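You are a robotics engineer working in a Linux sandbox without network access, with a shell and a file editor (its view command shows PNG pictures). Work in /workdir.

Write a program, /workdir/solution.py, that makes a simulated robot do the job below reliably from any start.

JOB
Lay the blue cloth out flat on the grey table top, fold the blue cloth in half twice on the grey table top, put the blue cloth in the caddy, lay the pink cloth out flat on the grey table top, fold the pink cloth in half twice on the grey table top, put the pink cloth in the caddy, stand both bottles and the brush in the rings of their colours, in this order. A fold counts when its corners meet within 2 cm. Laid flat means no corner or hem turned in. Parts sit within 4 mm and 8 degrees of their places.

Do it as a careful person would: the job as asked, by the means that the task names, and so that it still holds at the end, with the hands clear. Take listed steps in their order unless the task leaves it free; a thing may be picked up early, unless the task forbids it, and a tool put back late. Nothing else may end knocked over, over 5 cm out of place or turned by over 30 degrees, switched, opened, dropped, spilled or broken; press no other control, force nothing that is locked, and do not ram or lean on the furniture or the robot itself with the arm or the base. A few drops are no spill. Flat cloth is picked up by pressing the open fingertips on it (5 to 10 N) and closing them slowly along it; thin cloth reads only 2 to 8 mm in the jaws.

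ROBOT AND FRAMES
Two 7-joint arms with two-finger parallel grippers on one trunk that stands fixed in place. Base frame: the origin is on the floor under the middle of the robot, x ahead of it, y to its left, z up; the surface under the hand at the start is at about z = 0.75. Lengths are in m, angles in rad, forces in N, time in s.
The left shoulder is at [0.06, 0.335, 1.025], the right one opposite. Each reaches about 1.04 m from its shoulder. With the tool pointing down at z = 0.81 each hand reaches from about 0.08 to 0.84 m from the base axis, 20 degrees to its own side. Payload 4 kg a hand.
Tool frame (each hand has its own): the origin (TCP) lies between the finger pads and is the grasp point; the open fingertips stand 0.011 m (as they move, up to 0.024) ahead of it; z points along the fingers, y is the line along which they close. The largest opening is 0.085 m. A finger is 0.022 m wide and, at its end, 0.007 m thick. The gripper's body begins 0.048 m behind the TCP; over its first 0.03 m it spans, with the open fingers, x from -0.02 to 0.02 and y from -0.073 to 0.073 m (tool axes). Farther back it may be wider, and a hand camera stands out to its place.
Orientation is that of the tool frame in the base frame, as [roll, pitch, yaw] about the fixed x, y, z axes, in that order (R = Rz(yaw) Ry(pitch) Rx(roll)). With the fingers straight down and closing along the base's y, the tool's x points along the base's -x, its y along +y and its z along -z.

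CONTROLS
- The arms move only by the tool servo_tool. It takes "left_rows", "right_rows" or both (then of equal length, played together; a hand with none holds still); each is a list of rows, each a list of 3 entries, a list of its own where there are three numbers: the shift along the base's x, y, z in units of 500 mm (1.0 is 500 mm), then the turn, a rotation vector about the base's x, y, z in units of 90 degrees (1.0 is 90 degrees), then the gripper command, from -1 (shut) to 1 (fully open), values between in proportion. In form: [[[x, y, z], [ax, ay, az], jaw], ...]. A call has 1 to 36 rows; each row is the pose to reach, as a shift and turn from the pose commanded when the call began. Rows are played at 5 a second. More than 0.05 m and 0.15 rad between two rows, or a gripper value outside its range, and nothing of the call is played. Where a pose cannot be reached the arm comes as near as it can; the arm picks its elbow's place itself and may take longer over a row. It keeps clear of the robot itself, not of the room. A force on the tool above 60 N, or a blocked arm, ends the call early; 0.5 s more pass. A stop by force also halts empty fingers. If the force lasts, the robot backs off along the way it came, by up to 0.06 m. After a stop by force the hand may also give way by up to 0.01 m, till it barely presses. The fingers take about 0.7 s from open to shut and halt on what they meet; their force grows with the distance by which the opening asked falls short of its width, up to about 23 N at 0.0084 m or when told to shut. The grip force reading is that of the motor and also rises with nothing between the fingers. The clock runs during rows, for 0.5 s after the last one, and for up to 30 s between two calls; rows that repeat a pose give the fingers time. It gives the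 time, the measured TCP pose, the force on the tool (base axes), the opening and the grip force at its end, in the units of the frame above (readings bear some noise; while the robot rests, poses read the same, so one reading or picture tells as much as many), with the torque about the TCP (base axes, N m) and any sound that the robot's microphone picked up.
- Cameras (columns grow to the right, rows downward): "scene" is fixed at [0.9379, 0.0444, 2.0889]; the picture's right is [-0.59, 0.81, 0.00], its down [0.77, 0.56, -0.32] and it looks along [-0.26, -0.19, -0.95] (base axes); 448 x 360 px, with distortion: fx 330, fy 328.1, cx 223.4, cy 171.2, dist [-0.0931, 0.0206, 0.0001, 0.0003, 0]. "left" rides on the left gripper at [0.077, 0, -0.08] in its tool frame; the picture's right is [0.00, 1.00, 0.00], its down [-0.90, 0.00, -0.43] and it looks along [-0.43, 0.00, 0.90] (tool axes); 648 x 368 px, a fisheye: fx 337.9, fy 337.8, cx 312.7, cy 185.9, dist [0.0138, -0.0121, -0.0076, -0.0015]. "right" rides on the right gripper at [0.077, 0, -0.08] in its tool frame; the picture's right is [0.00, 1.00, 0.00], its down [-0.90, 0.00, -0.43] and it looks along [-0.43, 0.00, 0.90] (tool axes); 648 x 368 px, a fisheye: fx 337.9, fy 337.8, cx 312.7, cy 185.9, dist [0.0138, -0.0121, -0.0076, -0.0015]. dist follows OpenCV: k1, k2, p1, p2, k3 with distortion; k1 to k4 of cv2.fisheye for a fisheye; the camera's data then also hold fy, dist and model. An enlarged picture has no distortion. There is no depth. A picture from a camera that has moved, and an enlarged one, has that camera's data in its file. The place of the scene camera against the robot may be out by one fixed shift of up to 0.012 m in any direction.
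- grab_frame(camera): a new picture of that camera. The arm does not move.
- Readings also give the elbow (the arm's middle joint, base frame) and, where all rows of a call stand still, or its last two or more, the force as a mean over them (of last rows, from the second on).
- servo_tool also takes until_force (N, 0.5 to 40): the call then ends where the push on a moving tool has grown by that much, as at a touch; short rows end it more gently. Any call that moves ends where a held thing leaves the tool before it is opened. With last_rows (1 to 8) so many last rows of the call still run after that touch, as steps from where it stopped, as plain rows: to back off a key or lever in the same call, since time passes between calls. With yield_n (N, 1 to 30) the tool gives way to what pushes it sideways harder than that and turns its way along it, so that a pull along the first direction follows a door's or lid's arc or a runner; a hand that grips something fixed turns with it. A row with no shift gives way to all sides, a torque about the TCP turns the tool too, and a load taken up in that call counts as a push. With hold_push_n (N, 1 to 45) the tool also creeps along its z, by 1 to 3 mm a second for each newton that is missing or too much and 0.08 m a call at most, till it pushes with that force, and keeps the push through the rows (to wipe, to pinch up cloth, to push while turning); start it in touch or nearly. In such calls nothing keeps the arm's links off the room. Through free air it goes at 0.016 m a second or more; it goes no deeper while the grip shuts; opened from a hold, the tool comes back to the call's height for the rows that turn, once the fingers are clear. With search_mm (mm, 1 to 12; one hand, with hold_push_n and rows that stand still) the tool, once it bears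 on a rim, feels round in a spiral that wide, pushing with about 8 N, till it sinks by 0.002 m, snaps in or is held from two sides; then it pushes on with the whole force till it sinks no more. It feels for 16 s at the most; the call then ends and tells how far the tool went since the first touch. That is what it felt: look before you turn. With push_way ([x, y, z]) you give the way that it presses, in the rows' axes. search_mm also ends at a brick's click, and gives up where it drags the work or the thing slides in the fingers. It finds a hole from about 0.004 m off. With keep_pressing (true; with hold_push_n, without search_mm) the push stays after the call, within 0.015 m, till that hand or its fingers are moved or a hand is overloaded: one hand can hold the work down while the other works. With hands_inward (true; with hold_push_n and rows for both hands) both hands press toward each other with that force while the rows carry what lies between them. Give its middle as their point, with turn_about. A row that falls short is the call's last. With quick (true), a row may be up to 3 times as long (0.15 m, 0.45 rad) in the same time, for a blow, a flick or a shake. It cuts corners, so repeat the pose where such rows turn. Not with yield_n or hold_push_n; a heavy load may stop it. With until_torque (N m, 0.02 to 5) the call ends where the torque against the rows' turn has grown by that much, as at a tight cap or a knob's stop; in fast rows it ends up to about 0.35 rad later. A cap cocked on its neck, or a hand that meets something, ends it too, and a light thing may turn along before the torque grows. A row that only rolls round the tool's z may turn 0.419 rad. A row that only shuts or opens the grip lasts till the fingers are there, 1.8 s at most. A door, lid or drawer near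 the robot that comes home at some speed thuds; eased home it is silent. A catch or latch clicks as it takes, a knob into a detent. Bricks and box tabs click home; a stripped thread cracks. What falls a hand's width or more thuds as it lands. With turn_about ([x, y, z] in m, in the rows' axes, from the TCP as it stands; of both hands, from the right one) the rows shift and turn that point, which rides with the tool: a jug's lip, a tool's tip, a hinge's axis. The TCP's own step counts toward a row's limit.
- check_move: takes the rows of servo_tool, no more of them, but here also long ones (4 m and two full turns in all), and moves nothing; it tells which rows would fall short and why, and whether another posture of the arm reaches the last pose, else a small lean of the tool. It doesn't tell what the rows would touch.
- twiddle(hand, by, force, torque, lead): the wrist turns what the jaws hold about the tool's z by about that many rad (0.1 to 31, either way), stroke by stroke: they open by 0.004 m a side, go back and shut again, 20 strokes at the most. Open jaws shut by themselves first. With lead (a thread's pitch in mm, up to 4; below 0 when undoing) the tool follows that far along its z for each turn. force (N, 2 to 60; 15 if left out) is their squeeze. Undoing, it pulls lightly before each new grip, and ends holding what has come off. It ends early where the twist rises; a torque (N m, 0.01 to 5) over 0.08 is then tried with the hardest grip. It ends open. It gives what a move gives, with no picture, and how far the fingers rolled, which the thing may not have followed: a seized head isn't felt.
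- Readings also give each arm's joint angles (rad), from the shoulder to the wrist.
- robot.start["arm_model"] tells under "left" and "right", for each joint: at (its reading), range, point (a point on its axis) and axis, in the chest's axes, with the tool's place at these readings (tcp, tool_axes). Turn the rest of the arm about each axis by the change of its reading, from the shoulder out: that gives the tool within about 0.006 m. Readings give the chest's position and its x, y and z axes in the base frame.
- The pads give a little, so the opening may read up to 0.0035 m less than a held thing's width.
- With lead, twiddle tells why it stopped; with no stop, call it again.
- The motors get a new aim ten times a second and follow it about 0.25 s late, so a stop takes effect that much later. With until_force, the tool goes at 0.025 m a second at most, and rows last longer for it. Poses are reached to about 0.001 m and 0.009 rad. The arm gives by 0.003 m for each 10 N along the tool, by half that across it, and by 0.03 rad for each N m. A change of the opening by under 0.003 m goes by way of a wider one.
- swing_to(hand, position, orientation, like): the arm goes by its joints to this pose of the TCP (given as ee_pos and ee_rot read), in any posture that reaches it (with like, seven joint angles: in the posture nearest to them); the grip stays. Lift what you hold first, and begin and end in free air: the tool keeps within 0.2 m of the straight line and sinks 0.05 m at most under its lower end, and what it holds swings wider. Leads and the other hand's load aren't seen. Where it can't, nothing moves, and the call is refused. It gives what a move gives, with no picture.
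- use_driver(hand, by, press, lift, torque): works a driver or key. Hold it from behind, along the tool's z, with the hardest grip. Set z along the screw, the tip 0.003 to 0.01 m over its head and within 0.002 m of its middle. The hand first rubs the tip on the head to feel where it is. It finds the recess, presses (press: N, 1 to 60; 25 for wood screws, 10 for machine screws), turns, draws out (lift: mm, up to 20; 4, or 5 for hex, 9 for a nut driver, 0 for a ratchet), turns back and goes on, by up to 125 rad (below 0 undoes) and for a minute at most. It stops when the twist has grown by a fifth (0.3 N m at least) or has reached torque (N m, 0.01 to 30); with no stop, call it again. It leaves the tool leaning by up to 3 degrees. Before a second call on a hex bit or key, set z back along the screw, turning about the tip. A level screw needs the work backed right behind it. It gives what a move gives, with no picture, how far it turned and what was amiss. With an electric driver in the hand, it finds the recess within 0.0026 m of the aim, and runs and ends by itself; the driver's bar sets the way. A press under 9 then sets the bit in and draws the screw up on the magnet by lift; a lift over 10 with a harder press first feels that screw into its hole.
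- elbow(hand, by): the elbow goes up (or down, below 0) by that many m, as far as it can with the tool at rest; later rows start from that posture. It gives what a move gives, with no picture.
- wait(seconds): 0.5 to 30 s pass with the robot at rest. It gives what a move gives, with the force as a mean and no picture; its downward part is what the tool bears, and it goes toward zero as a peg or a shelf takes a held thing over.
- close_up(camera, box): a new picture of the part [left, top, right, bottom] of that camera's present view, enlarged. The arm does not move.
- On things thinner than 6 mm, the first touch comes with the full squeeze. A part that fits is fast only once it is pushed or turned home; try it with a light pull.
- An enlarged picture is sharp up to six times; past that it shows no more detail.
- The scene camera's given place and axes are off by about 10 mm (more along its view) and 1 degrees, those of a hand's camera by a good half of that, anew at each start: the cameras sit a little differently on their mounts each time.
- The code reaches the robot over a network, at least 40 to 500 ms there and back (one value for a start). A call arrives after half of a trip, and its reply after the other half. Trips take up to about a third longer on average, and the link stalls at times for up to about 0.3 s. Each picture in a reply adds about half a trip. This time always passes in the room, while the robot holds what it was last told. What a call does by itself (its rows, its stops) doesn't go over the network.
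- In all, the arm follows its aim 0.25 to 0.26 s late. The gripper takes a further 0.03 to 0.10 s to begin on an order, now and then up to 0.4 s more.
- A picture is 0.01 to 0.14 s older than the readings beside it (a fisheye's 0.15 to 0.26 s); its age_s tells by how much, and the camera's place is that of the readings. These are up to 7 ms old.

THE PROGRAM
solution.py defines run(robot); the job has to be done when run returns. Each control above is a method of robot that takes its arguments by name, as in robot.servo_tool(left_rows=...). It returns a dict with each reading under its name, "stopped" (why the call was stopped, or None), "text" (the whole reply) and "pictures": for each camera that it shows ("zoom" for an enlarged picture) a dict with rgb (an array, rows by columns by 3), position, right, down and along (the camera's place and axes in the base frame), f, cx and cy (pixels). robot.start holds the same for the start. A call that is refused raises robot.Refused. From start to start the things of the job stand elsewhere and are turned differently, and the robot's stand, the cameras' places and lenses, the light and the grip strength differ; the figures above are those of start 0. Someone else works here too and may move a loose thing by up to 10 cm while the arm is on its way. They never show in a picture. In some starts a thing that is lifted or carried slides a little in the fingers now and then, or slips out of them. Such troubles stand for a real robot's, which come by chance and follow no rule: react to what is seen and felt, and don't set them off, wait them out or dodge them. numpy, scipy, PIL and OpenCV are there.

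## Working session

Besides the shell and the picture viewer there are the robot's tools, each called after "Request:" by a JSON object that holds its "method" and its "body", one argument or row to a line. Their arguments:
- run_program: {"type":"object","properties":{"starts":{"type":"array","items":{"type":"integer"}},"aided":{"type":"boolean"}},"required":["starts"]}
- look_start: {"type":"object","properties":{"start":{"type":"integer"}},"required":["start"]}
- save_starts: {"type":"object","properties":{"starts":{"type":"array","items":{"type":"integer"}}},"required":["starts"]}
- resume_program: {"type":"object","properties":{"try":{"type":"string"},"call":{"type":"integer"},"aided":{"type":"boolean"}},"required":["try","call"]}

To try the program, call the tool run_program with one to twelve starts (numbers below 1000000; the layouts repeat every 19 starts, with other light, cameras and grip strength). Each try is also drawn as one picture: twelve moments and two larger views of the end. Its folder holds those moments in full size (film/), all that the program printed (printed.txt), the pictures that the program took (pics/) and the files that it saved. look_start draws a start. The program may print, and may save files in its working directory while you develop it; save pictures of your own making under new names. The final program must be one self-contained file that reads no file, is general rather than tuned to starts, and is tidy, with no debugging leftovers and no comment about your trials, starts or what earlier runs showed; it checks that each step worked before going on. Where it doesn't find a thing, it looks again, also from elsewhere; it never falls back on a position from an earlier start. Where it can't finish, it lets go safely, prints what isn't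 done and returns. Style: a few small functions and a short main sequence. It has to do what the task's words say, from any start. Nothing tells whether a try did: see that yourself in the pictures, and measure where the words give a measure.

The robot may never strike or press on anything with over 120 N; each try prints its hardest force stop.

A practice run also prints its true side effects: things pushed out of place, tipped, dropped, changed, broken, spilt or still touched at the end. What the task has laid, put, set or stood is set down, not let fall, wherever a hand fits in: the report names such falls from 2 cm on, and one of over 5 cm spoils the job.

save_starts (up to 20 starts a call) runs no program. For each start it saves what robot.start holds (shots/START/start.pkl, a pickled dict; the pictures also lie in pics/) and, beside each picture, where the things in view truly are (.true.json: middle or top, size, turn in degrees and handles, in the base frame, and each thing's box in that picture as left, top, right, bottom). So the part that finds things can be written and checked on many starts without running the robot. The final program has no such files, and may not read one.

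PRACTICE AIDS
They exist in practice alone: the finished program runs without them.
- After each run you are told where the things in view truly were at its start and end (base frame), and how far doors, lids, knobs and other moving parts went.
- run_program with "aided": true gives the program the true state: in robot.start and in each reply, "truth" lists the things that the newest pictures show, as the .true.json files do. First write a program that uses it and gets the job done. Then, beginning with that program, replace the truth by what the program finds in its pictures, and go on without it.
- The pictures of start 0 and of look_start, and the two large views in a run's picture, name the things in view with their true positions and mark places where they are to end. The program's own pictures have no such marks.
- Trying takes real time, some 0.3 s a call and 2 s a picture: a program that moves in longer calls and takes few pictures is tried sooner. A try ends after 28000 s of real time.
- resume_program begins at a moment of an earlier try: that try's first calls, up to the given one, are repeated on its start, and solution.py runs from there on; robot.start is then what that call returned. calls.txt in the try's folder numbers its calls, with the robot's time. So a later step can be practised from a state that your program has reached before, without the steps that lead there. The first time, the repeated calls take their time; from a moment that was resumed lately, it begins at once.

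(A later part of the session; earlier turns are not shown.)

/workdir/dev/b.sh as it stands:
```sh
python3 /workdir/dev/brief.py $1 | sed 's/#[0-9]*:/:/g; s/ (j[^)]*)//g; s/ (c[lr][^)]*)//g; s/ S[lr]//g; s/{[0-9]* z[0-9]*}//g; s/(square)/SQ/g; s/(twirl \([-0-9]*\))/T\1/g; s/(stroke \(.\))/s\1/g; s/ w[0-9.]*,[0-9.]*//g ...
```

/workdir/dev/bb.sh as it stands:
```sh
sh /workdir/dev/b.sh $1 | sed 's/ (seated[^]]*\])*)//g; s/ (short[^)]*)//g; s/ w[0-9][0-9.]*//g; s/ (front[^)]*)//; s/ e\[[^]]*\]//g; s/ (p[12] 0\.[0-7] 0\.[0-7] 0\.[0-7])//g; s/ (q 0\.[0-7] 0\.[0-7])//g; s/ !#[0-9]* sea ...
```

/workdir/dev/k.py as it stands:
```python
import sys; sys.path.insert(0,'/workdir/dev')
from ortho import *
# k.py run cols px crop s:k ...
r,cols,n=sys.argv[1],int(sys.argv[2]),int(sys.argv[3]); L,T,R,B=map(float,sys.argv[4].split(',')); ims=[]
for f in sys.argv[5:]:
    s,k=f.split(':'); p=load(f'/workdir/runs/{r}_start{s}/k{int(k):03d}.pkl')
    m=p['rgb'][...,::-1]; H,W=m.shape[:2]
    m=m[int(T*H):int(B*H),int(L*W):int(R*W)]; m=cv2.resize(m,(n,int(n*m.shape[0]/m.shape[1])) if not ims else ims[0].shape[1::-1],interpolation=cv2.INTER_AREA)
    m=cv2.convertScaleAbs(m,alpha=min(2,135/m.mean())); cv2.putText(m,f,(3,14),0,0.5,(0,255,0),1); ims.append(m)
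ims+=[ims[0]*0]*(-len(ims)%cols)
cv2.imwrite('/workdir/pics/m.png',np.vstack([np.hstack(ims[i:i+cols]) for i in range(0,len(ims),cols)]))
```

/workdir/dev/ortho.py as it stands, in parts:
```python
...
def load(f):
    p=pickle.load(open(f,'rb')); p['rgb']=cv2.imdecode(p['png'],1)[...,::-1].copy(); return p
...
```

```bash
cd /workdir; sh dev/bb.sh 095; python3 dev/lay.py 095 | paste - - | sed 's/l\[[^]]*\]/l/; s/r\[[^]]*\]/r/; s/  */ /g'
```

```text
095_start100 
  pink t=31 4:31 
  blue t=57 6:27 8:25 14:25 20:25 26:26 28:41 29:47 30:54 T-74 31:54 32:95 33:99 SQ 34:100 s2 s3 35:100 36:100 SQ 37:100 s1 s3 38:100 39:100 48:52{F1 6,7} S 49:52{F1 6,4} 50:52{F1 7,2} 55:27{F2 16} s1 56:27{F2 15} T91 59:27{F2 14} 60:27{F2 12} (p3 0.3 0.3 0.1) 
  pink t=637 62:32 64:30 65:63 66:98 s0 67:100 68:100 SQ 69:100 70:100 79:53{F1 14,2} S 80:53{F1 14,2} 81:53{F1 14,2} 88:27{F2 17} s1 89:27{F2 18} T92 92:27{F2 18} 93:27{F2 38} (p3 0.3 1.2 0.5) (AGAIN) 95:27{F2 38} 96:36 97:62 98:100 99:100 SQ 100:100 101:100 110:52{F1 6,5} S 111:52{F1 2,5} 112:52{F1 2,5} 117:27{F2 9} s1 118:27{F2 9} T92 121:27{F2 9} 122:27{F2 9} (p3 0.2 0.3 0.1)
095_start101 
  pink t=36 4:27 
  blue t=67 6:28 8:40 14:40 20:38 21:100 22:100 SQ 23:100 24:100 31:50{F1 9,4} S 32:50{F1 6,4} (q 0.8 0.3) 33:51{F1 6,3} 38:26{F2 9} s1 39:26{F2 9} T97 42:26{F2 9} 43:26{F2 10} (p3 0.3 0.2 0.1) 
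  pink t=420 45:23 46:34 47:44 48:50 49:48 50:50 T73 51:52 52:100 s0 s2 53:100 54:100 SQ 55:100 s1 56:100 57:100 66:54{F1 17,5} (p2 0.9 0.2 0.4) S 67:54{F1 17,3} (p2 0.9 0.2 0.5) 68:53{F1 17,2} 69:53{F1 17,2} 70:53{F1 17,2} 75:28{F2 23} (q 0.9 0.4) s1 76:28{F2 23} (q 0.9 0.4) T90 79:28{F2 24} 80:28{F2 25} (p3 0.6 0.2 0.4) (q 0.9 0.5)
095_start102 
  pink t=28 4:22 
  blue t=57 6:33 7:36 12:36 17:38 18:86 T-85 19:78 20:96 21:99 22:100 SQ SOUND the right forearm leant on something, up to 18 N 23:100 s1 24:100 25:100 32:52{F1 5,11} S 33:52{F1 5,10} 34:53{F1 5,12} 39:27{F2 9} s1 40:27{F2 9} T91 43:27{F2 10} 44:26{F2 9} (p3 0.2 0.2 0.1) 
  pink t=460 46:24 47:32 48:65 49:98 s0 s2 50:100 51:100 SQ 52:100 s1 53:100 54:100 59:51{F1 3,7} S 60:51{F1 3,5} 61:52{F1 6,4} 66:27{F2 12} (p1 0.8 0.7 0.8) 67:27{F2 12} (p1 0.8 0.6 0.8) T92 70:27{F2 12} 71:30 (p3 1.6 2.2 2.2) (q 5.2 1.9) (AGAIN) 73:30 74:28 75:57 76:88 77:90 78:93 SQ 79:100 s0 s2 80:100 81:100 SQ SOUND the right forearm leant on something, up to 6 N 82:100 s1 s3 83:100 84:100 SQ 85:100 s0 s2 86:100 87:100 96:52{F1 10,2} (p2 0.8 0.5 1.1) S 97:52{F1 8,2} 98:53{F1 8,3} 105:26{F2 29} (p1 0.3 5.5 0.8) (AGAIN) 107:27{F2 29} 108:33 109:47 110:60 T-73 111:64 112:93 113:97 SQ 114:100 115:100 122:49{F1 6,11} (q 0.8 0.4) S 123:50{F1 6,13} 124:51{F1 6,13} 133:27{F2 14} s1 134:27{F2 16} T90 137:27{F2 15} 138:27{F2 14} (p3 0.3 0.2 0.1)
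095_start103 
  pink t=30 4:26 
  blue t=53 6:30 7:43 12:43 17:44 18:87 19:100 SQ 20:100 s1 21:100 22:100 27:51{F1 1,8} S 28:51{F1 1,8} 29:52{F1 1,8} 34:26{F2 9} s1 35:26{F2 9} T93 38:27{F2 9} 39:26{F2 5} (p3 0.3 0.2 0.1) 
  pink t=388 41:29 43:28 44:75 45:80 46:80 SQ 47:100 48:100 57:51{F1 23,2} (q 0.8 0.7) S 58:51{F1 14,3} 59:52{F1 14,2} 64:27{F2 9} s1 65:27{F2 8} T93 68:27{F2 9} 69:27{F2 9} (p3 0.4 0.2 0.1)
095_start105 
  pink t=32 4:22 
  blue t=58 6:27 7:32 12:32 18:35 19:55 20:97 s2 21:98 22:99 SQ 23:100 24:100 31:50{F1 5,4} (p1 0.1 0.8 0.1) (q 0.8 0.3) S 32:50{F1 7,4} 33:51{F1 8,2} 38:26{F2 9} s1 39:26{F2 9} T93 42:26{F2 9} 43:26{F2 8} (p3 0.3 0.2 0.1) 
  pink t=471 45:24 47:38 49:45 50:95 51:97 SQ 52:100 53:100 58:51{F1 5,3} S 59:51{F1 6,3} 60:52{F1 6,3} 65:27{F2 11} s1 66:27{F2 11} T88 69:27{F2 12} 70:26{F2 6} (p3 0.4 0.3 0.3)
095_start107 
  pink t=36 4:24 
  blue t=63 6:32 7:30 12:30 17:29 19:48 20:96 21:96 SQ 22:100 23:100 30:52{F1 3,6} S 31:52{F1 3,5} 32:52{F1 4,7} 37:27{F2 9} s1 38:27{F2 9} T92 41:27{F2 9} 42:27{F2 7} (p3 0.4 0.2 0.1) 
  pink t=460 44:30 46:40 47:91 48:100 49:100 SQ 50:100 51:100 56:52{F1 1,2} S 57:52{F1 1,2} 58:52{F1 1,3} 63:27{F2 6} s1 64:27{F2 6} T92 67:27{F2 7} 68:27{F2 5} (p3 0.4 0.3 0.1)
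095_start109 
  pink t=34 4:28 
  blue t=60 6:32 7:27 12:27 17:28 18:36 19:72 20:99 s1 21:100 22:100 SQ 23:100 s0 24:100 25:100 30:51{F1 11,2} S 31:51{F1 8,2} 32:51{F1 9,2} 37:26{F2 9} s1 38:26{F2 8} T94 41:26{F2 9} 42:26{F2 8} (p3 0.3 0.2 0.1) 
  pink t=485 44:18 46:22 47:44 48:83 49:100 s1 50:100 51:100 SQ 52:100 s0 53:100 54:100 61:52{F1 6,7} S 62:52{F1 6,6} 63:52{F1 6,5} 68:27{F2 14} (p1 0.4 0.9 0.1) s1 69:27{F2 10} (p1 0.8 0.3 0.3) T93 72:27{F2 11} 73:27{F2 9} (p3 0.6 0.3 0.6)
095_start110 
  pink t=33 4:26 
  blue t=62 6:34 7:30 12:29 17:30 19:58 20:58 T-61 21:56 22:91 T89 23:77 24:89 25:90 SQ 26:100 27:100 36:51{F1 8,10} (p2 0.8 0.5 0.3) S 37:51{F1 6,10} 38:51{F1 6,3} 43:26{F2 15} (p1 0.8 0.3 1.6) s1 44:26{F2 13} T90 47:30{F2 47} T24 48:30{F2 46} 49:36{F1 3,10} (p3 3.0 1.9 0.8) (q 13.2 3.5) (AGAIN) 51:36{F1 3,10} 52:34 53:64 54:67 T86 55:62 56:68 57:68 !#330 move l m200  the held thing left the too !#330 move r m209  the held thing left the too 58:68 59:67 60:77 61:76 SQ 62:100 63:100 72:51{F1 16,16} (p1 1.1 0.3 0.8) (q 1.0 0.5) S 73:51{F1 13,16} 74:52{F1 13,15} (STOPPED the blue cloth is not to be seen)
095_start113 
  pink t=33 4:27 
  blue t=57 6:38 7:34 12:34 17:34 18:68 19:97 20:99 SQ 21:100 22:100 29:52{F1 4,5} S 30:52{F1 4,5} 31:52{F1 4,4} 36:27{F2 12} s1 37:27{F2 12} T88 40:27{F2 11} 41:27{F2 12} (p3 0.2 0.2 0.1) 
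  pink t=408 43:23 45:31 47:52 T67 48:54 49:57 T-61 50:55 51:89 T81 52:78 53:88 54:89 SQ 55:98 s3 56:100 57:100 64:51{F1 10,4} S 65:51{F1 10,5} 66:52{F1 10,4} 73:27{F2 12} s1 74:27{F2 12} T93 77:27{F2 13} 78:27{F2 10} (p3 0.5 0.3 0.2)
095_start95 
  pink t=39 4:22 
  blue t=70 6:30 8:37 14:37 19:36 20:86 T91 21:76 22:84 23:85 SQ 24:88 25:88 SQ 26:100 27:100 34:51{F1 4,5} S 35:51{F1 4,5} 36:52{F1 4,5} 41:26{F2 7} s1 42:26{F2 7} T92 45:26{F2 7} 46:26{F2 8} (p3 0.2 0.2 0.1) 
  pink t=552 48:28 50:42 51:53 52:37 53:64 54:87 55:87 SQ 56:100 s0 s3 57:100 58:100 65:52{F1 8,5} S 66:52{F1 7,4} 67:52{F1 8,4} 72:27{F2 13} s1 73:27{F2 13} T93 76:27{F2 13} 77:27{F2 11} (p3 0.3 0.2 0.1)
095_start97 
  pink t=26 4:32 
  blue t=54 6:29 7:36 12:36 17:37 19:66 20:91 21:91 SQ 22:100 s2 23:100 24:100 SQ 25:100 s1 s3 26:100 T-91 27:100 28:100 SQ 29:100 s3 30:100 T179 31:84 32:93 34:92 s1 36:98 T88 37:97 38:100 s3 39:100 T-100 40:99 41:100 SQ 42:100 s3 43:100 T-88 44:96 45:96 SQ 46:100 s3 47:100 T-91 48:99 49:100 SQ 50:100 s1 s3 51:100 52:100 53:100 SQ 54:100 s0 s2 55:100 56:42 57:91 s0 s3 58:91 59:100 SQ 60:100 61:100 70:51{F1 8,2} S 71:51{F1 8,2} 72:52{F1 5,2} 77:26{F2 8} s1 78:26{F2 8} T94 81:26{F2 8} 82:27{F2 6} (p3 0.1 0.2 0.1) 
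  pink t=1196 84:34 86:32 87:39 88:43 89:84 T-77 90:78 91:95 SQ 92:100 s0 s2 93:100 94:100 99:51{F1 7,4} S 100:52{F1 7,5} 101:52{F1 5,4} 108:27{F2 10} s1 109:27{F2 9} T92 112:27{F2 10} T2 113:27{F2 10} 114:27{F2 11} (p3 0.4 0.3 0.1)
095_start99 
  pink t=32 4:27 
  blue t=60 7:30 9:30 15:30 21:31 22:63 23:100 24:100 SQ 25:100 26:100 31:52{F1 8,4} S 32:52{F1 8,4} 33:52{F1 8,4} 38:27{F2 10} s1 39:27{F2 10} T94 42:27{F2 9} 43:27{F2 7} (p3 0.3 0.3 0.1) 
  pink t=440 45:24 47:26 49:30 51:55 52:97 s1 s2 53:99 54:100 SQ 55:100 s1 56:100 57:100 66:53{F1 3,6} S 67:53{F1 4,6} 68:53{F1 3,6} 73:27{F2 11} s1 74:27{F2 11} T90 77:27{F2 10} 78:27{F2 7} (p3 0.2 0.3 0.1)
100:048 v0 l-4,-3,4 r-7,2,1 	 F2 -4,-3,0 8,6,-1 2,7,0 w [0.0018] -> stowed -3,-1,0 9,1,-2 4,3,0 k060
100:079 v0 r0,2,1 	 F2 -4,13,0 0,17,0 -7,16,2 w [0.002] -> stowed -5,7,-1 -1,10,3 -37,5,4 k093
100:110 v0 l-5,-1,4 r1,-5,2 	 F2 2,-3,0 2,-2,7 -1,-2,8 w [0.0022] -> stowed 2,-3,0 2,-2,7 -1,0,8 k122
101:031 v0 l-2,2,9 r4,-1,0 	 F2 3,-3,2 4,1,3 -2,-5,5 w [0.0024] -> stowed 3,-2,1 5,0,3 -4,-5,5 k043
101:066 v0 r1,-2,5 	 F2 7,-20,0 4,-1,0 -3,1,2 w [0.0022] -> stowed 7,-21,-2 4,-1,-1 -3,2,1 k080
102:032 v0 l-3,4,1 r10,-5,-1 	 F2 3,-3,0 0,6,0 -3,1,2 w [0.0023] -> stowed 3,-2,0 3,2,1 -4,2,3 k044
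102:059 v0 l-2,0,7 r-2,2,0 	 F2 -1,-2,1 6,-10,2 0,-11,4 w [0.0021] -> stowed 7,-64,-69 41,-21,-68 24,-25,-66 k071
102:122 v0 l9,-7,0 r3,-3,4 	 F2 -1,13,0 7,14,0 3,13,5 w [0.0022] -> stowed 7,-1,0 14,-1,0 13,0,6 k138
103:027 v0 l-7,3,0 r0,1,1 	 F2 4,-7,0 8,-5,0 2,-4,2 w [0.0028] -> stowed 2,-1,0 5,0,1 0,0,2 k039
103:057 v0 l-21,-5,7 r0,2,0 	 F2 3,-7,3 4,-1,5 -1,-3,5 w [0.0019] -> stowed 1,-2,5 1,-2,6 -6,-2,6 k069
105:031 v0 l-1,3,3 r2,-5,1 	 F2 1,0,1 6,3,0 2,-2,6 w [0.0026] -> stowed 4,-6,0 7,-3,0 5,-1,4 k043
105:058 v0 l-5,1,0 r0,-3,1 	 F2 -1,-6,1 -1,-5,2 -9,2,3 w [0.0029] -> stowed 1,-4,0 0,-6,2 -4,-3,3 k070
107:030 v0 l1,-6,0 r-3,0,1 	 F2 -5,1,1 4,2,3 -3,5,4 w [0.0026] -> stowed -4,-2,1 2,-1,4 -2,2,5 k042
107:056 v0 l-1,-1,1 r0,0,1 	 F2 -1,-2,1 3,-1,2 -2,2,3 w [0.0024] -> stowed -2,0,1 2,1,2 -3,2,3 k068
109:030 v0 l-2,1,1 r-2,-8,7 	 F2 2,-2,1 4,-7,1 -2,-4,6 w [0.0025] -> stowed 3,-2,0 3,-3,1 -1,-4,7 k042
109:061 v0 l-5,3,3 r1,-6,0 	 F2 2,-5,0 4,-4,5 -4,2,3 w [0.0021] -> stowed 2,-2,0 3,-2,5 -4,3,4 k073
110:036 v0 l-8,6,0 r-5,0,6 	 F2 2,-3,0 2,-12,-4 -1,-1,1 w [0.0042] -> stowed 10,1,-2 -73,-47,-49 -73,-45,-47 k049
113:029 v0 l-5,2,0 r0,-3,2 	 F2 2,-3,0 12,0,0 10,3,3 w [0.002] -> stowed 1,-2,0 12,-1,0 12,2,1 k041
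113:064 v0 l-3,9,-2 r0,3,3 	 F2 7,-6,0 4,6,0 -1,3,2 w [0.0019] -> stowed 9,-5,-1 10,-1,-1 3,-1,2 k078
95:034 v0 l-1,4,2 r2,-4,0 	 F2 3,-3,1 1,4,1 -2,2,2 w [0.0018] -> stowed 2,-1,0 2,3,2 -4,4,3 k046
95:065 v0 l-5,3,5 r-4,3,0 	 F2 3,-5,1 1,3,4 -6,3,7 w [0.0023] -> stowed 1,-2,3 2,0,5 -7,1,8 k077
97:070 v0 l-7,3,0 r1,-2,1 	 F2 1,-6,0 6,-1,0 4,-7,1 w [0.0023] -> stowed -1,-1,1 4,2,1 0,-2,3 k082
97:099 v0 l-2,0,7 r0,-4,1 	 F2 -3,-3,4 -2,-5,9 0,0,9 w [0.0018] -> stowed 4,-2,5 5,-3,9 0,0,9 k114
99:031 v0 l-8,1,1 r4,1,0 	 F2 2,-8,0 4,2,0 0,1,2 w [0.0023] -> stowed 1,-5,0 4,0,1 -3,0,3 k043
99:066 v0 l-6,-2,1 r0,3,1 	 F2 -1,-7,1 5,2,2 -1,3,3 w [0.002] -> stowed 1,-2,1 6,0,3 0,2,3 k078
[[ 0.6 0.6 -0.1]	 [ 0.7 -1.8 0.4]
 [-1. -1.2 0.3]] [[2.5 4.3 0.9]	 [2.7 4.3 0.9]
 [6.9 4.1 1. ]]	
```

View /workdir/runs/095_start110/film.png

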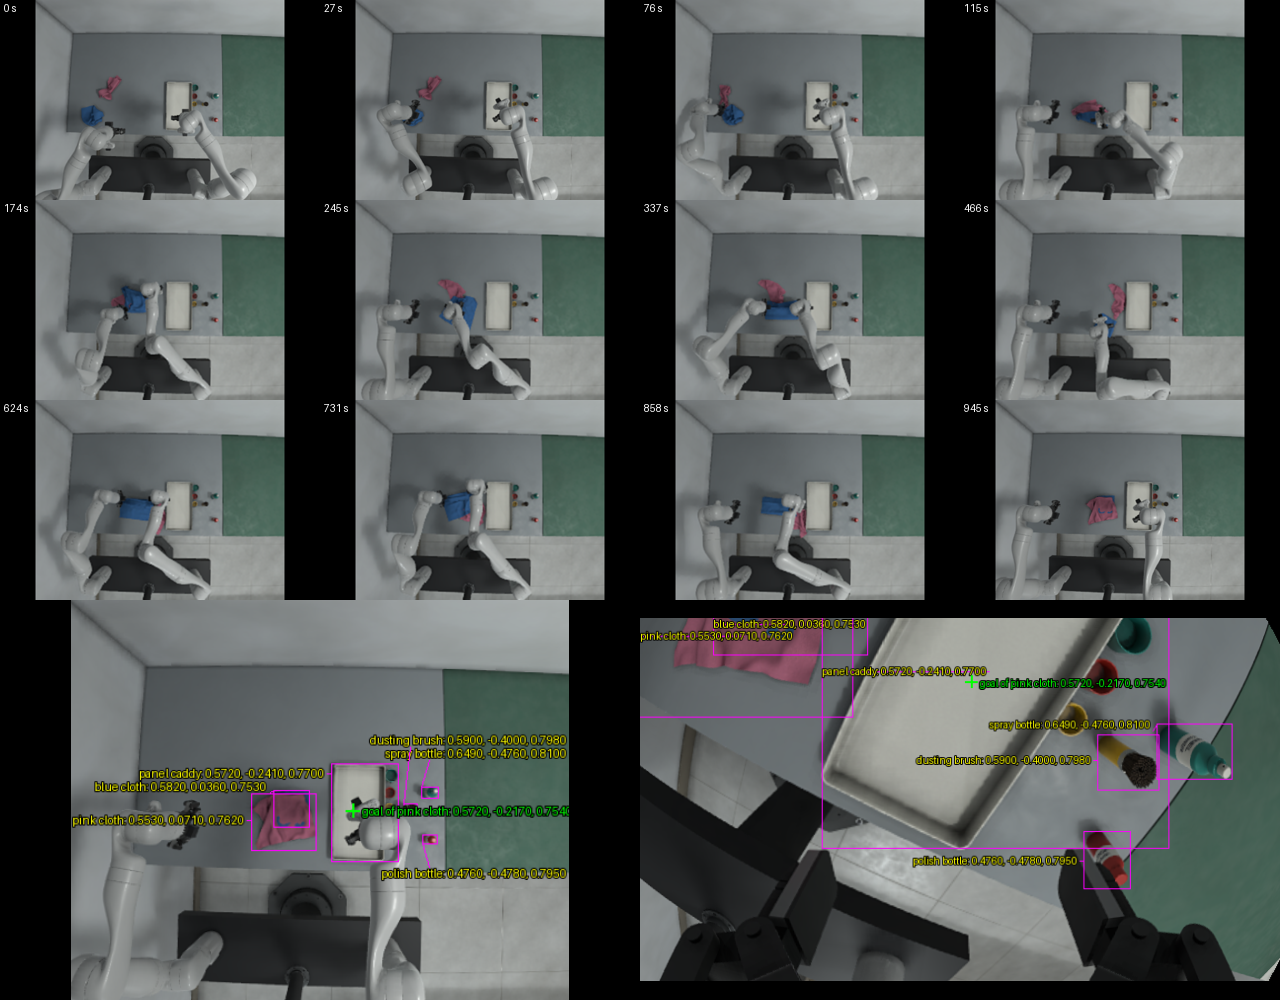

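```bash
cd /workdir && sed -n '/SEEN k004/,/SEEN k007/p' runs/095_start110/log.txt | grep -v "^gather" | cut -c1-190; python3 dev/k.py 095 4 420 0,0,1,1 110:6 110:7 97:6 102:6 109:6 113:6 100:6 103:6; cat dev/m_main.py
```

```text
SEEN k004 #17 t=33 pink cover 0.26 [[217, 200, 204, 195], [5, 111, 7, 57], 60] [[0.622, 0.387, 0.751], [0.639, 0.299, 0.751], [0.805, 0.264, 0.751], [0.788, 0.32, 0.754]] 0.22 0.813
  SWING {'hand': 'left', 'by': 0.15} [0.3074, 0.2481, 1.3562]
   #19 t=36 w44 travel left 0.633 0.315 0.780 224 0 0 0.050 miss 2 w 0.05 F [-0.7, 0.1, -0.4] q 0.1 0.9 0.1 1.3 -0.1 0.9 -0.7 elb 0.30  
   #20 t=37 w49 gather left 0.633 0.315 0.749 224 0 0 0.050 miss 2 w 0.05 F [-0.2, 0.1, 0.5] q 0.1 0.9 0.1 1.4 -0.1 0.9 -0.7 elb 0.31  
   #21 t=46 w99 gather left 0.633 0.315 0.752 224 0 0 0.000 miss 4 w 0.0072 F [0.5, -1.1, 8.1] q 0.1 0.9 0.1 1.4 -0.1 0.9 -0.7 elb 0.31  
   #22 t=47 w107 gather left 0.633 0.315 0.772 224 0 0 0.000 miss 8 w 0.0031 F [0.1, -0.2, 0.4] q 0.1 0.9 0.1 1.4 -0.1 0.9 -0.7 elb 0.31  
WIDTHS [0.0031]
   #23 t=50 w127 trail left 0.823 0.471 1.120 270 31 5 0.000 miss 2 w 0.0031 F [-0.8, -0.7, -0.1] q -0.1 0.8 0.3 0.5 -0.3 1.3 -1.3 elb 0.37  
   #24 t=54 w149 trail left 0.633 0.471 0.759 270 0 0 0.000 miss 2 w 0.0031 F [-0.5, 0.5, 0.2] q -0.1 0.9 0.2 1.3 -0.2 1.0 -1.2 elb 0.37  
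   #25 t=56 w161 let_go left 0.570 0.471 0.789 270 0 0 0.035 miss 1 w 0.0351 F [0.4, 0.6, 0.1] q -0.1 0.8 0.3 1.5 -0.2 0.9 -1.1 elb 0.37  
   #26 t=58 w163 travel left 0.520 0.311 1.010 250 0 0 0.085 miss 3 w 0.0848 F [0.0, 0.4, -0.3] q 0.2 0.4 0.2 1.4 -0.1 1.3 -1.2 elb 0.31  
   #27 pic 5 scene
locate_cloth (, blue) -> [0.4552, 0.3856]
  SWING {'hand': 'left', 'by': 0.15} [0.2128, 0.3116, 1.4183]
   #29 t=61 w166 travel left 0.429 0.327 0.986 180 10 14 0.085 miss 3 w 0.0848 F [0.0, 0.6, -0.4] q 0.3 0.1 0.0 1.9 0.3 1.0 -0.4 elb 0.32  
   #31 pic 6 left
see_cloth (, blue, [0.4552, 0.3856], left) -> arr
SEEN k006 #31 t=62 blue cover 0.34 [[113, 170, 171, 150], [5, 16, 21, 23], 20] [[0.477, 0.447, 0.751], [0.496, 0.372, 0.75], [0.45, 0.409, 0.789], [0.533, 0.511, 0.751]] 0.3 0.794
  SWING {'hand': 'left', 'by': 0.15} [0.099, 0.3265, 1.4442]
   #33 t=65 w172 travel left 0.530 0.513 0.780 232 0 0 0.050 miss 2 w 0.05 F [0.8, -1.1, 0.0] q -0.2 0.7 0.2 1.6 -0.2 0.8 -0.4 elb 0.40  
   #34 t=67 w184 gather left 0.530 0.513 0.749 232 0 0 0.050 miss 2 w 0.0503 F [-0.3, -0.1, 2.7] q -0.3 0.8 0.2 1.6 -0.2 0.7 -0.4 elb 0.41  
   #35 t=76 w238 gather left 0.530 0.513 0.752 232 0 0 0.000 miss 1 w 0.008 F [0.9, -1.6, 9.6] q -0.2 0.8 0.2 1.6 -0.2 0.7 -0.4 elb 0.41  
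   #36 t=77 w248 gather left 0.530 0.513 0.772 232 0 0 0.000 miss 4 w 0.0023 F [-0.2, 0.1, -0.3] q -0.2 0.8 0.2 1.6 -0.2 0.8 -0.4 elb 0.41  
WIDTHS [0.0023]
   #37 t=79 w255 withdraw right 0.520 -0.299 1.010 -150 0 0 0.085 miss 3 w 0.0856 F [0.4, 0.1, 0.0] q -0.1 0.4 -0.2 1.4 0.1 1.4 0.4 elb -0.35  
   #38 t=83 w290 trail left 0.510 -0.029 1.120 205 19 -16 0.000 miss 4 w 0.0023 F [0.3, 0.4, -0.5] q 0.6 0.3 -0.0 1.3 0.0 1.1 -1.1 elb 0.26  
   #39 t=87 w320 trail left 0.510 0.231 0.759 205 0 0 0.000 miss 1 w 0.0023 F [0.5, -0.1, 1.1] q 0.2 0.7 0.0 1.8 -0.0 0.6 -0.6 elb 0.27  
   #40 t=90 w337 let_go left 0.510 0.293 0.789 205 0 0 0.035 miss 1 w 0.0356 F [0.8, -1.0, -0.6] q 0.1 0.6 0.0 1.8 -0.0 0.7 -0.5 elb 0.31  
   #41 t=92 w344 travel right 0.510 0.034 1.050 -90 -0 15 0.085 miss 3 w 0.0856 F [0.4, 0.4, 0.6] q 0.3 0.6 -0.6 1.1 0.1 1.4 0.8 elb -0.27  
   #41 t=92 w344 travel left 0.520 0.311 1.010 250 0 0 0.085 miss 3 w 0.085 F [-0.2, 0.2, 0.7] q 0.2 0.4 0.2 1.4 -0.1 1.3 -1.2 elb 0.30  
   #43 pic 7 right
see_cloth (, blue, [0.5099, 0.081]) -> arr
SEEN k007 #43 t=93 blue cover 0.30 [[241, 77, 164, 437], [128, 2, 1, 64], 31] [[0.522, 0.121, 0.753], [0.462, 0.026, 0.751], [0.538, 0.05, 0.765], [0.489, 0.228, 0.751]] 0.3 0.786


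# ---------------------------------------------------------------- the job

def make_room(rig, colour, place, caddy):
    """Draws a cloth aside, toward the wall, if it lies where the other one is to be folded."""
    for _ in range(2):
        if locate_cloth(rig, colour)[1] > place[1] + 0.3:
            break
        if pick_cloth(rig, colour) == "left":
            return trail(rig, "left", caddy[:2] + [0.25, 0.68], caddy[:2] + [0.06, 0.68])
        lay_down(rig, place)


def put_away(rig, colour, place, front, caddy, along):
    """Fetches a cloth, folds it and puts it in the caddy, beginning again where that goes wrong."""
    global COLOUR; COLOUR = colour  # dbg
    for go in range(6):
        pick_cloth(rig, colour)
        lay_down(rig, place)
        for hand in 2 * HANDS:
            if hand not in rig.mount:
                calibrate(rig, hand, middle(see_cloth(rig, colour, place)))
        if fold_and_stow(rig, colour, place, front, caddy, along, 1 + 0.05 * go):
            return
        log("NOTE AGAIN")
        if rig.reply["time"] > 2600: break  # dbg
        lay_down(rig, place)
    raise Unfinished(f"the {colour} cloth is not folded in the caddy")


def let_go_safely(rig):
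    """Lowers what a hand still holds till it rests, and lets it go."""
    for hand in holders(rig):
        rig.move({hand: [changed(rig.pose[hand], rise=TABLE + 0.01 - rig.pose[hand][2])]}, until_force=3)
        rig.move({hand: [changed(rig.pose[hand], opening=0.06)] * 3})


def run(robot):
    rig, to_do = Rig(robot), ["blue cloth", "pink cloth", *(part.name for part in PARTS)]
    try:
        caddy = find_caddy(rig, SHOULDER["right"][:2] + [0.55, 0])
        rig.between = max(-0.03, caddy[1] + 0.29)
        front = feel_front(rig)
        place = np.array([max(0.5, front + 0.16), rig.between])
        log("BEGIN", caddy.tolist(), place.tolist(), front)
        make_room(rig, "pink", place, caddy)
        for colour, along in (("blue", 0.079), ("pink", -0.079)):
            put_away(rig, colour, place, front, caddy, along)
            to_do.pop(0)
        for part in PARTS:
            caddy = stand_part(rig, part, caddy)
            to_do.pop(0)
    except (Unfinished, robot.Refused) as trouble:
        print(f"Stopped: {trouble}. Not done: {', '.join(to_do)}.")
        log("NOTE STOPPED", trouble)
        let_go_safely(rig)
    travel(rig, {})
```

View /workdir/pics/m.png

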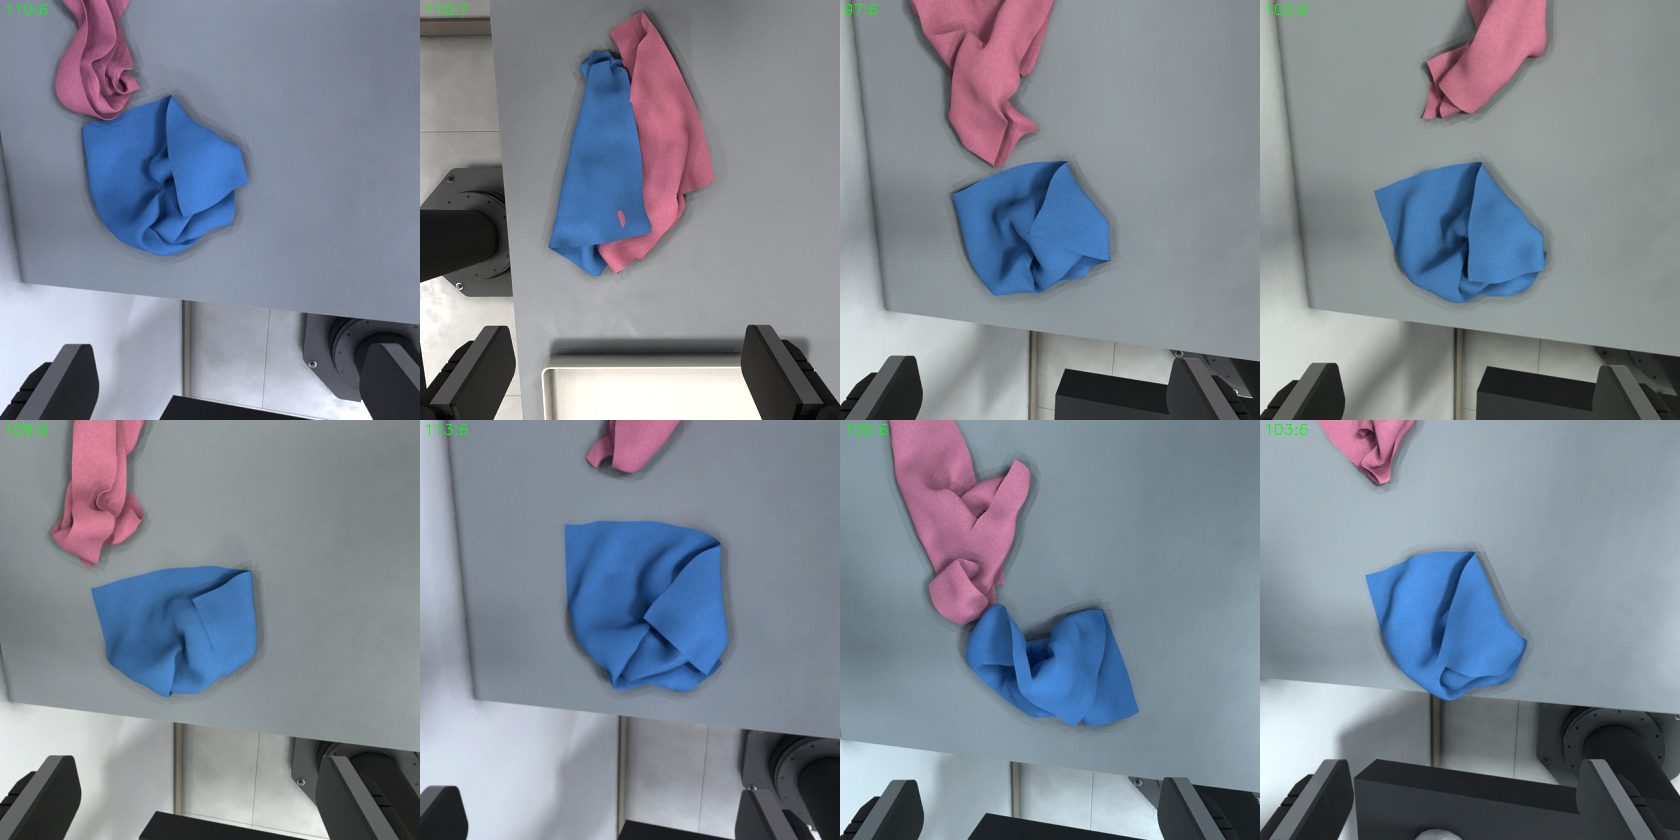

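```bash
cd /workdir && python3 dev/chk.py 094 095 | sed 's/, /,/g'; for d in runs/09[45]_*; do p=$(grep BEGIN $d/log.txt | awk '{print $6}' | tr -d ']'); grep "locate_cloth (, pink)" $d/log.txt | head -2 | awk -v p=$p '{gsub(/\]/,"",$6); printf "%.2f ", $6-p}'; echo -n "| "; done; python3 dev/k.py 095 4 420 0.15,0.1,0.85,0.8 97:25 97:26 97:29 97:30 97:42 97:43 101:67 101:76 100:80 100:93 102:71 102:105
```

```text
kind 1 61
6 4 095:101:032 [131,262,121,272] [0.2,0.2,0.1] 0.8 0.3
10 9 094:82:049 [131,263,128,264] [0.2,0.4,0.1] 0.2 0.8
12 12 094:83:094 [130,265,133,262] [0.2,1.7,0.3] 0.3 0.5
13 13 094:83:093 [131,265,131,263] [0.2,1.7,0.4] 0.2 0.5
15 15 094:84:110 [132,271,129,270] [0.9,0.3,0.2] 0.6 0.4
16 13 095:110:073 [131,270,123,269] [0.3,0.4,0.1] 0.6 0.3
16 16 094:78:115 [132,266,128,269] [0.8,0.3,0.6] 0.4 0.4
17 12 094:76:082 [132,263,129,268] [0.3,0.5,0.4] 0.3 0.4
17 13 094:82:076 [128,268,130,269] [0.8,0.2,0.5] 0.3 0.4
17 17 095:101:067 [132,271,134,272] [0.9,0.2,0.5] 0.7 0.5
18 10 094:84:034 [129,267,125,268] [0.9,0.5,1.6] 0.3 0.5
18 10 094:84:035 [129,267,125,267] [1.0,0.5,1.6] 0.3 0.5
22 19 094:83:062 [133,271,132,270] [1.3,0.4,0.5] 0.6 0.7
22 19 094:83:063 [133,270,132,270] [1.3,0.4,0.4] 0.5 0.7
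[130.6 264.9 130.6 267.3] [2.4 2.4 2.5 2.6] [123 257 121 261] [135 269 134 272]
kind 2 54
10 10 095:109:069 [136,136,135,136] [0.8,0.3,0.3] 0.3 0.3
16 16 094:84:117 [139,134,133,134] [0.4,0.3,0.2] 0.6 0.2
16 16 094:87:050 [137,137,130,134] [0.6,0.3,0.2] 0.4 0.3
16 16 095:102:134 [136,133,135,138] [0.5,0.2,0.2] 0.3 0.2
17 17 094:81:066 [134,137,134,132] [0.2,0.3,0.2] 0.2 0.3
18 17 095:100:089 [137,137,136,135] [0.2,0.4,0.3] 0.3 0.3
18 18 094:78:050 [134,138,131,134] [0.9,0.3,0.8] 0.3 0.4
18 18 094:85:076 [136,140,137,134] [0.3,0.2,0.1] 0.4 0.3
19 19 094:78:126 [138,138,136,135] [0.5,0.3,0.1] 0.5 0.2
19 19 094:81:091 [133,141,136,133] [0.5,0.4,0.2] 0.5 0.2
19 19 094:82:083 [136,142,135,131] [0.6,0.2,0.1] 0.6 0.3
19 19 094:83:039 [135,135,133,134] [0.4,0.5,0.1] 0.2 0.2
21 19 094:87:084 [140,138,137,137] [0.7,0.3,0.4] 0.7 0.6
22 22 094:77:053 [135,136,130,135] [1.3,0.2,0.2] 0.2 0.6
22 22 094:77:054 [136,136,130,135] [1.3,0.3,0.2] 0.3 0.6
23 22 094:76:125 [132,143,133,130] [0.5,0.3,0.1] 0.7 0.3
23 23 095:101:076 [136,145,136,133] [0.5,0.2,0.2] 0.9 0.4
29 28 094:78:088 [147,138,134,136] [2.0,1.0,0.5] 1.3 0.8
29 28 094:78:089 [147,139,134,136] [2.0,0.8,0.5] 1.3 0.8
[133.7 133.9 134.3 135.1] [1.9 2.1 1.5 1.2] [129 129 132 133] [137 139 137 137]
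kind 3 50
15 13 094:76:052 [124,131,133,132] [0.3,0.2,0.2] 0.8 0.4
16 13 094:76:129 [135,133,133,137] [0.5,0.2,0.1] 0.2 0.3
16 16 094:80:044 [128,128,136,134] [0.4,0.2,0.1] 0.7 0.3
17 16 094:78:130 [134,134,140,135] [0.4,0.3,0.1] 0.7 0.2
18 18 094:82:087 [134,134,138,139] [0.6,0.3,0.1] 0.5 0.4
20 19 094:85:080 [134,134,138,138] [0.5,0.2,0.3] 0.5 0.2
21 20 094:84:121 [132,136,139,127] [0.2,0.3,0.2] 0.8 0.2
21 21 094:87:088 [139,134,140,136] [0.6,0.4,0.2] 0.7 0.3
23 23 094:83:044 [129,133,137,135] [0.3,1.0,0.2] 0.4 0.2
24 23 094:81:070 [133,133,137,134] [0.4,0.3,0.2] 0.4 0.3
25 25 094:81:095 [131,132,140,142] [1.1,0.3,0.5] 0.7 0.5
25 25 095:101:080 [135,131,138,144] [0.6,0.2,0.4] 0.9 0.5
[133.3 134.  136.  135.1] [2.  1.2 1.5 1.7] [129 132 133 131] [136 137 140 138]
0.21 0.21 | 0.21 0.21 | 0.19 0.19 | 0.27 0.27 | 0.28 0.27 | 0.21 0.21 | 0.29 0.29 | 0.26 0.26 | 0.24 0.24 | 0.32 0.32 | 0.20 0.20 | 0.32 0.32 | 0.20 0.20 | 0.26 0.26 | 0.25 0.25 | 0.25 0.25 | 0.24 0.24 | 0.29 0.29 | 0.17 0.17 | 0.22 0.22 | 0.25 0.25 | 0.24 0.24 | 0.18 0.18 | 0.27 0.27 | 
```

View /workdir/pics/m.png

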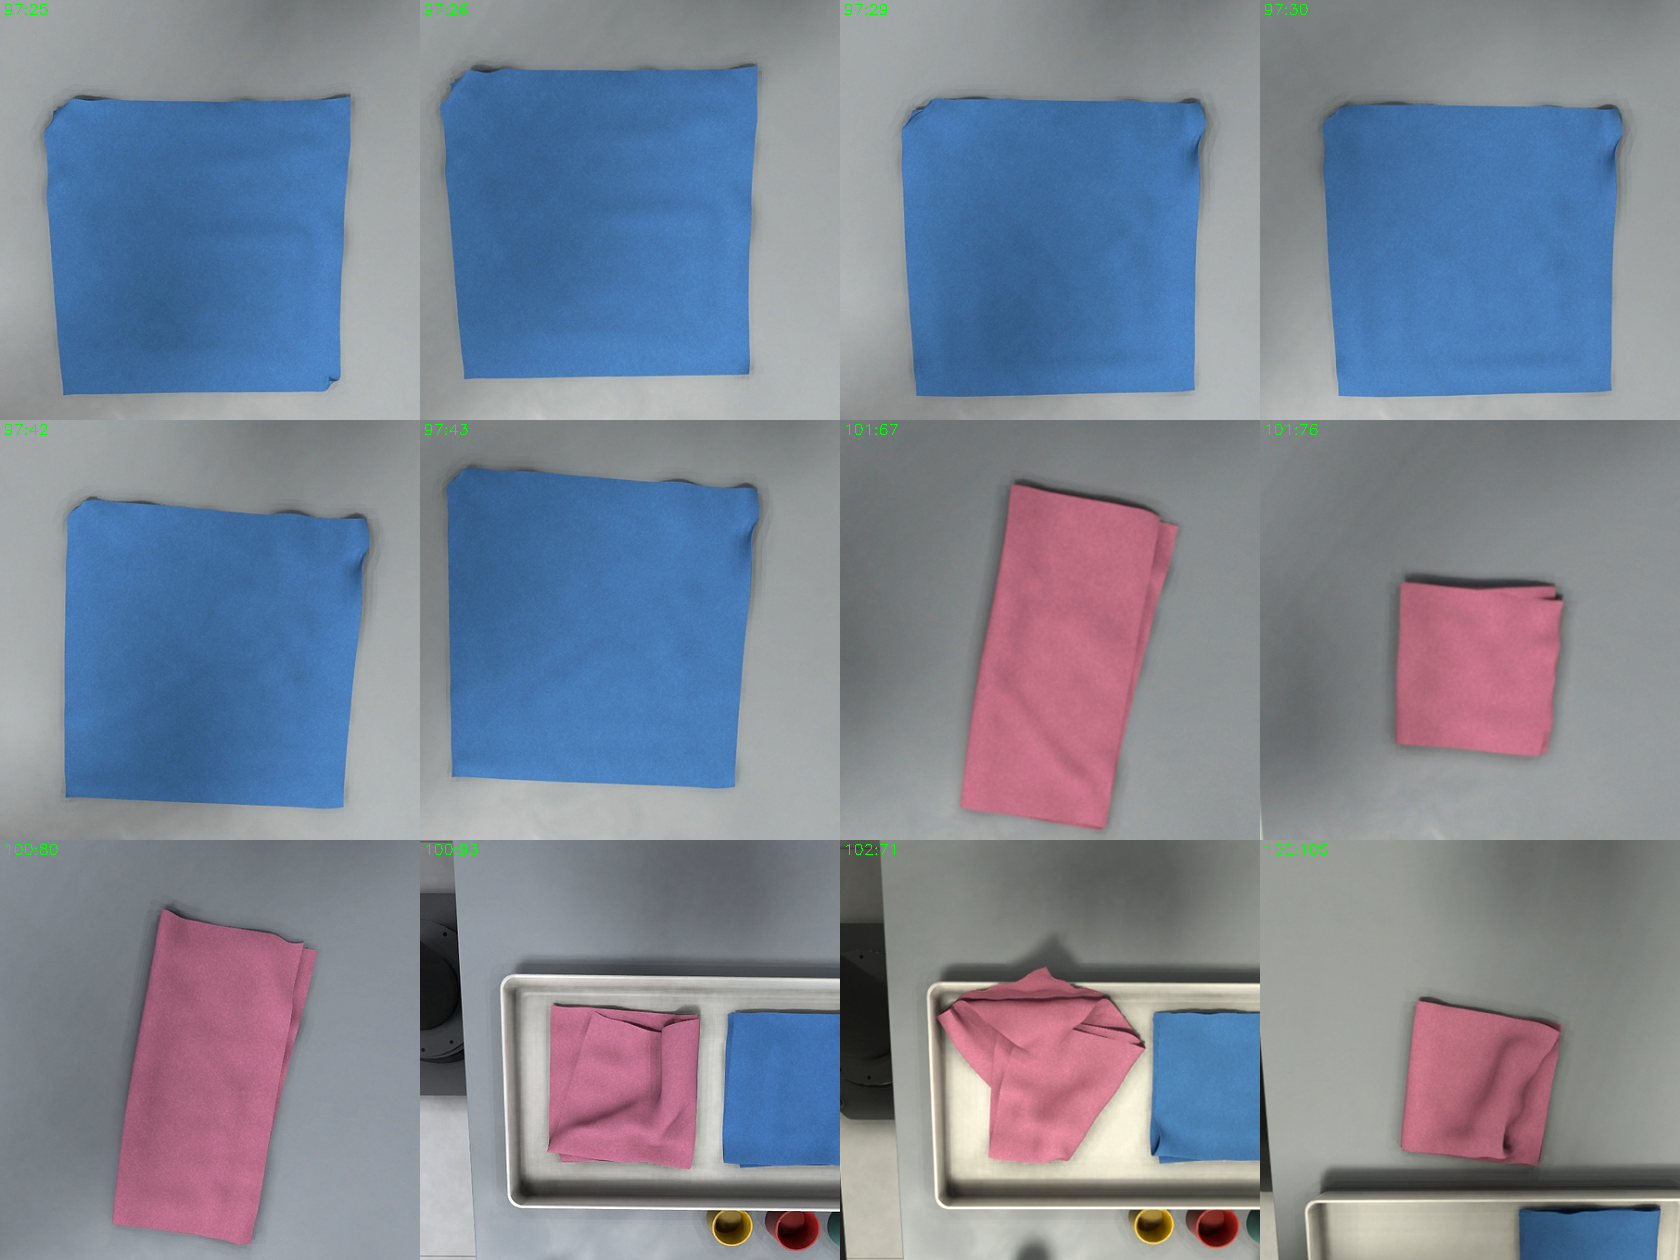

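```bash
cd /workdir && for d in runs/09[345]_*; do p=$(grep BEGIN $d/log.txt | awk '{print $6}' | tr -d ']'); grep "locate_cloth (, pink)" $d/log.txt | sed -n 3p | awk -v p=$p '{gsub(/\]/,"",$6); printf "%s%.2f ", $5, $6-p}'; done; echo; grep -n -A16 "^def inspect_fold" dev/d_fold.py; grep -n -A14 "^def pick_cloth" dev/c_cloth.py; grep -h "truly" runs/095_start110/printed.txt | head -1; python3 - <<'E'
import json,glob
for s in range(19):
    f=glob.glob(f'/workdir/shots/{s}/pics/*scene*.true.json')
    if not f: continue
    T=json.load(open(f[0])); T=T if isinstance(T,list) else T.get('things',T)
    d={t['name']:t for t in T}
    c=d['caddy']['top']; print(s,'blue',[round(a-b,2) for a,b in zip(d['blue cloth']['middle'][:2],c)],'pink',[round(a-b,2) for a,b in zip(d['pink cloth']['middle'][:2],c)], d['grey table top'].get('size'))
E
```

```text
[0.6174,0.37 [0.6308,0.43 [0.575,0.43 [0.5605,0.00 [0.7241,0.43 [0.5585,0.33 [0.5769,0.42 [0.6268,0.41 [0.5646,0.39 [0.6225,0.39 [0.6642,0.37 [0.5904,0.38 [0.5821,0.44 [0.6916,0.43 [0.6379,0.34 [0.5818,0.35 [0.7145,0.41 [0.5384,0.34 [0.5624,0.35 [0.639,0.39 [0.5998,0.35 [0.6254,0.42 [0.5848,0.33 [0.6036,0.32 [0.634,0.34 [0.7009,0.36 [0.609,0.37 [0.6417,0.36 [0.6446,0.38 [0.5895,0.41 [0.6594,0.38 
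324:def inspect_fold(rig, colour, xy, corners):
325-    """The box of the folded cloth near xy, and its worst fault, 1 being as much as a good fold may have."""
326-    outline = see_cloth(rig, colour, xy)
327-    box, size = fit_box(outline), (0.129, 0.265) if corners == FAR else (0.133, 0.135)
328-    sides, _, stray = box_faults(outline, box)
329-    partings = [parting(rig.last_picture, outline, i) for i in corners]
330-    log("NOTE q %.1f %.1f" % (np.abs(sides - np.tile(size, 2)).max() / 0.0105, stray / 0.015))
331-    return box, max(np.abs(sides - np.tile(size, 2)).max() / 0.0105, stray / 0.015, *partings)
332-
333-
334-def finish_fold(rig, colour, xy, first, leeway):
335-    """Strokes the corners of a fresh fold flat; gives the cloth's box if they then meet, else None."""
336-    corners = FAR if first else [1]
337-    box, fault = inspect_fold(rig, colour, xy, corners)
338-    for _ in range(2 if fault < 3 else 0):
339-        for i in corners:
340-            stroke_corner(rig, box, i, 0.04, 0.007 if first else 0.009)
281:def pick_cloth(rig, colour):
282-    """Pinches the cloth where it lies, the elbow kept up and away from the wall; gives the hand that holds it."""
283-    random = np.random.default_rng(0)
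284-    xy = locate_cloth(rig, colour)
285-    hand = "left" if xy[1] > rig.between - ROOM else "right"
286-    for attempt in range(6):
287-        rig.raise_elbow(hand)
288-        outline = see_cloth(rig, colour, xy, hand)
289-        xy, poses = middle(outline), best_single(rig, outline, hand, lambda: random.normal(0, 0.2 * attempt))
290-        rig.raise_elbow(hand)
291-        if poses and pinch(rig, poses):
292-            return hand
293-    raise Unfinished(f"the {colour} cloth could not be picked up")Traceback (most recent call last):
  File "<stdin>", line 7, in <module>
KeyError: 'middle'
```

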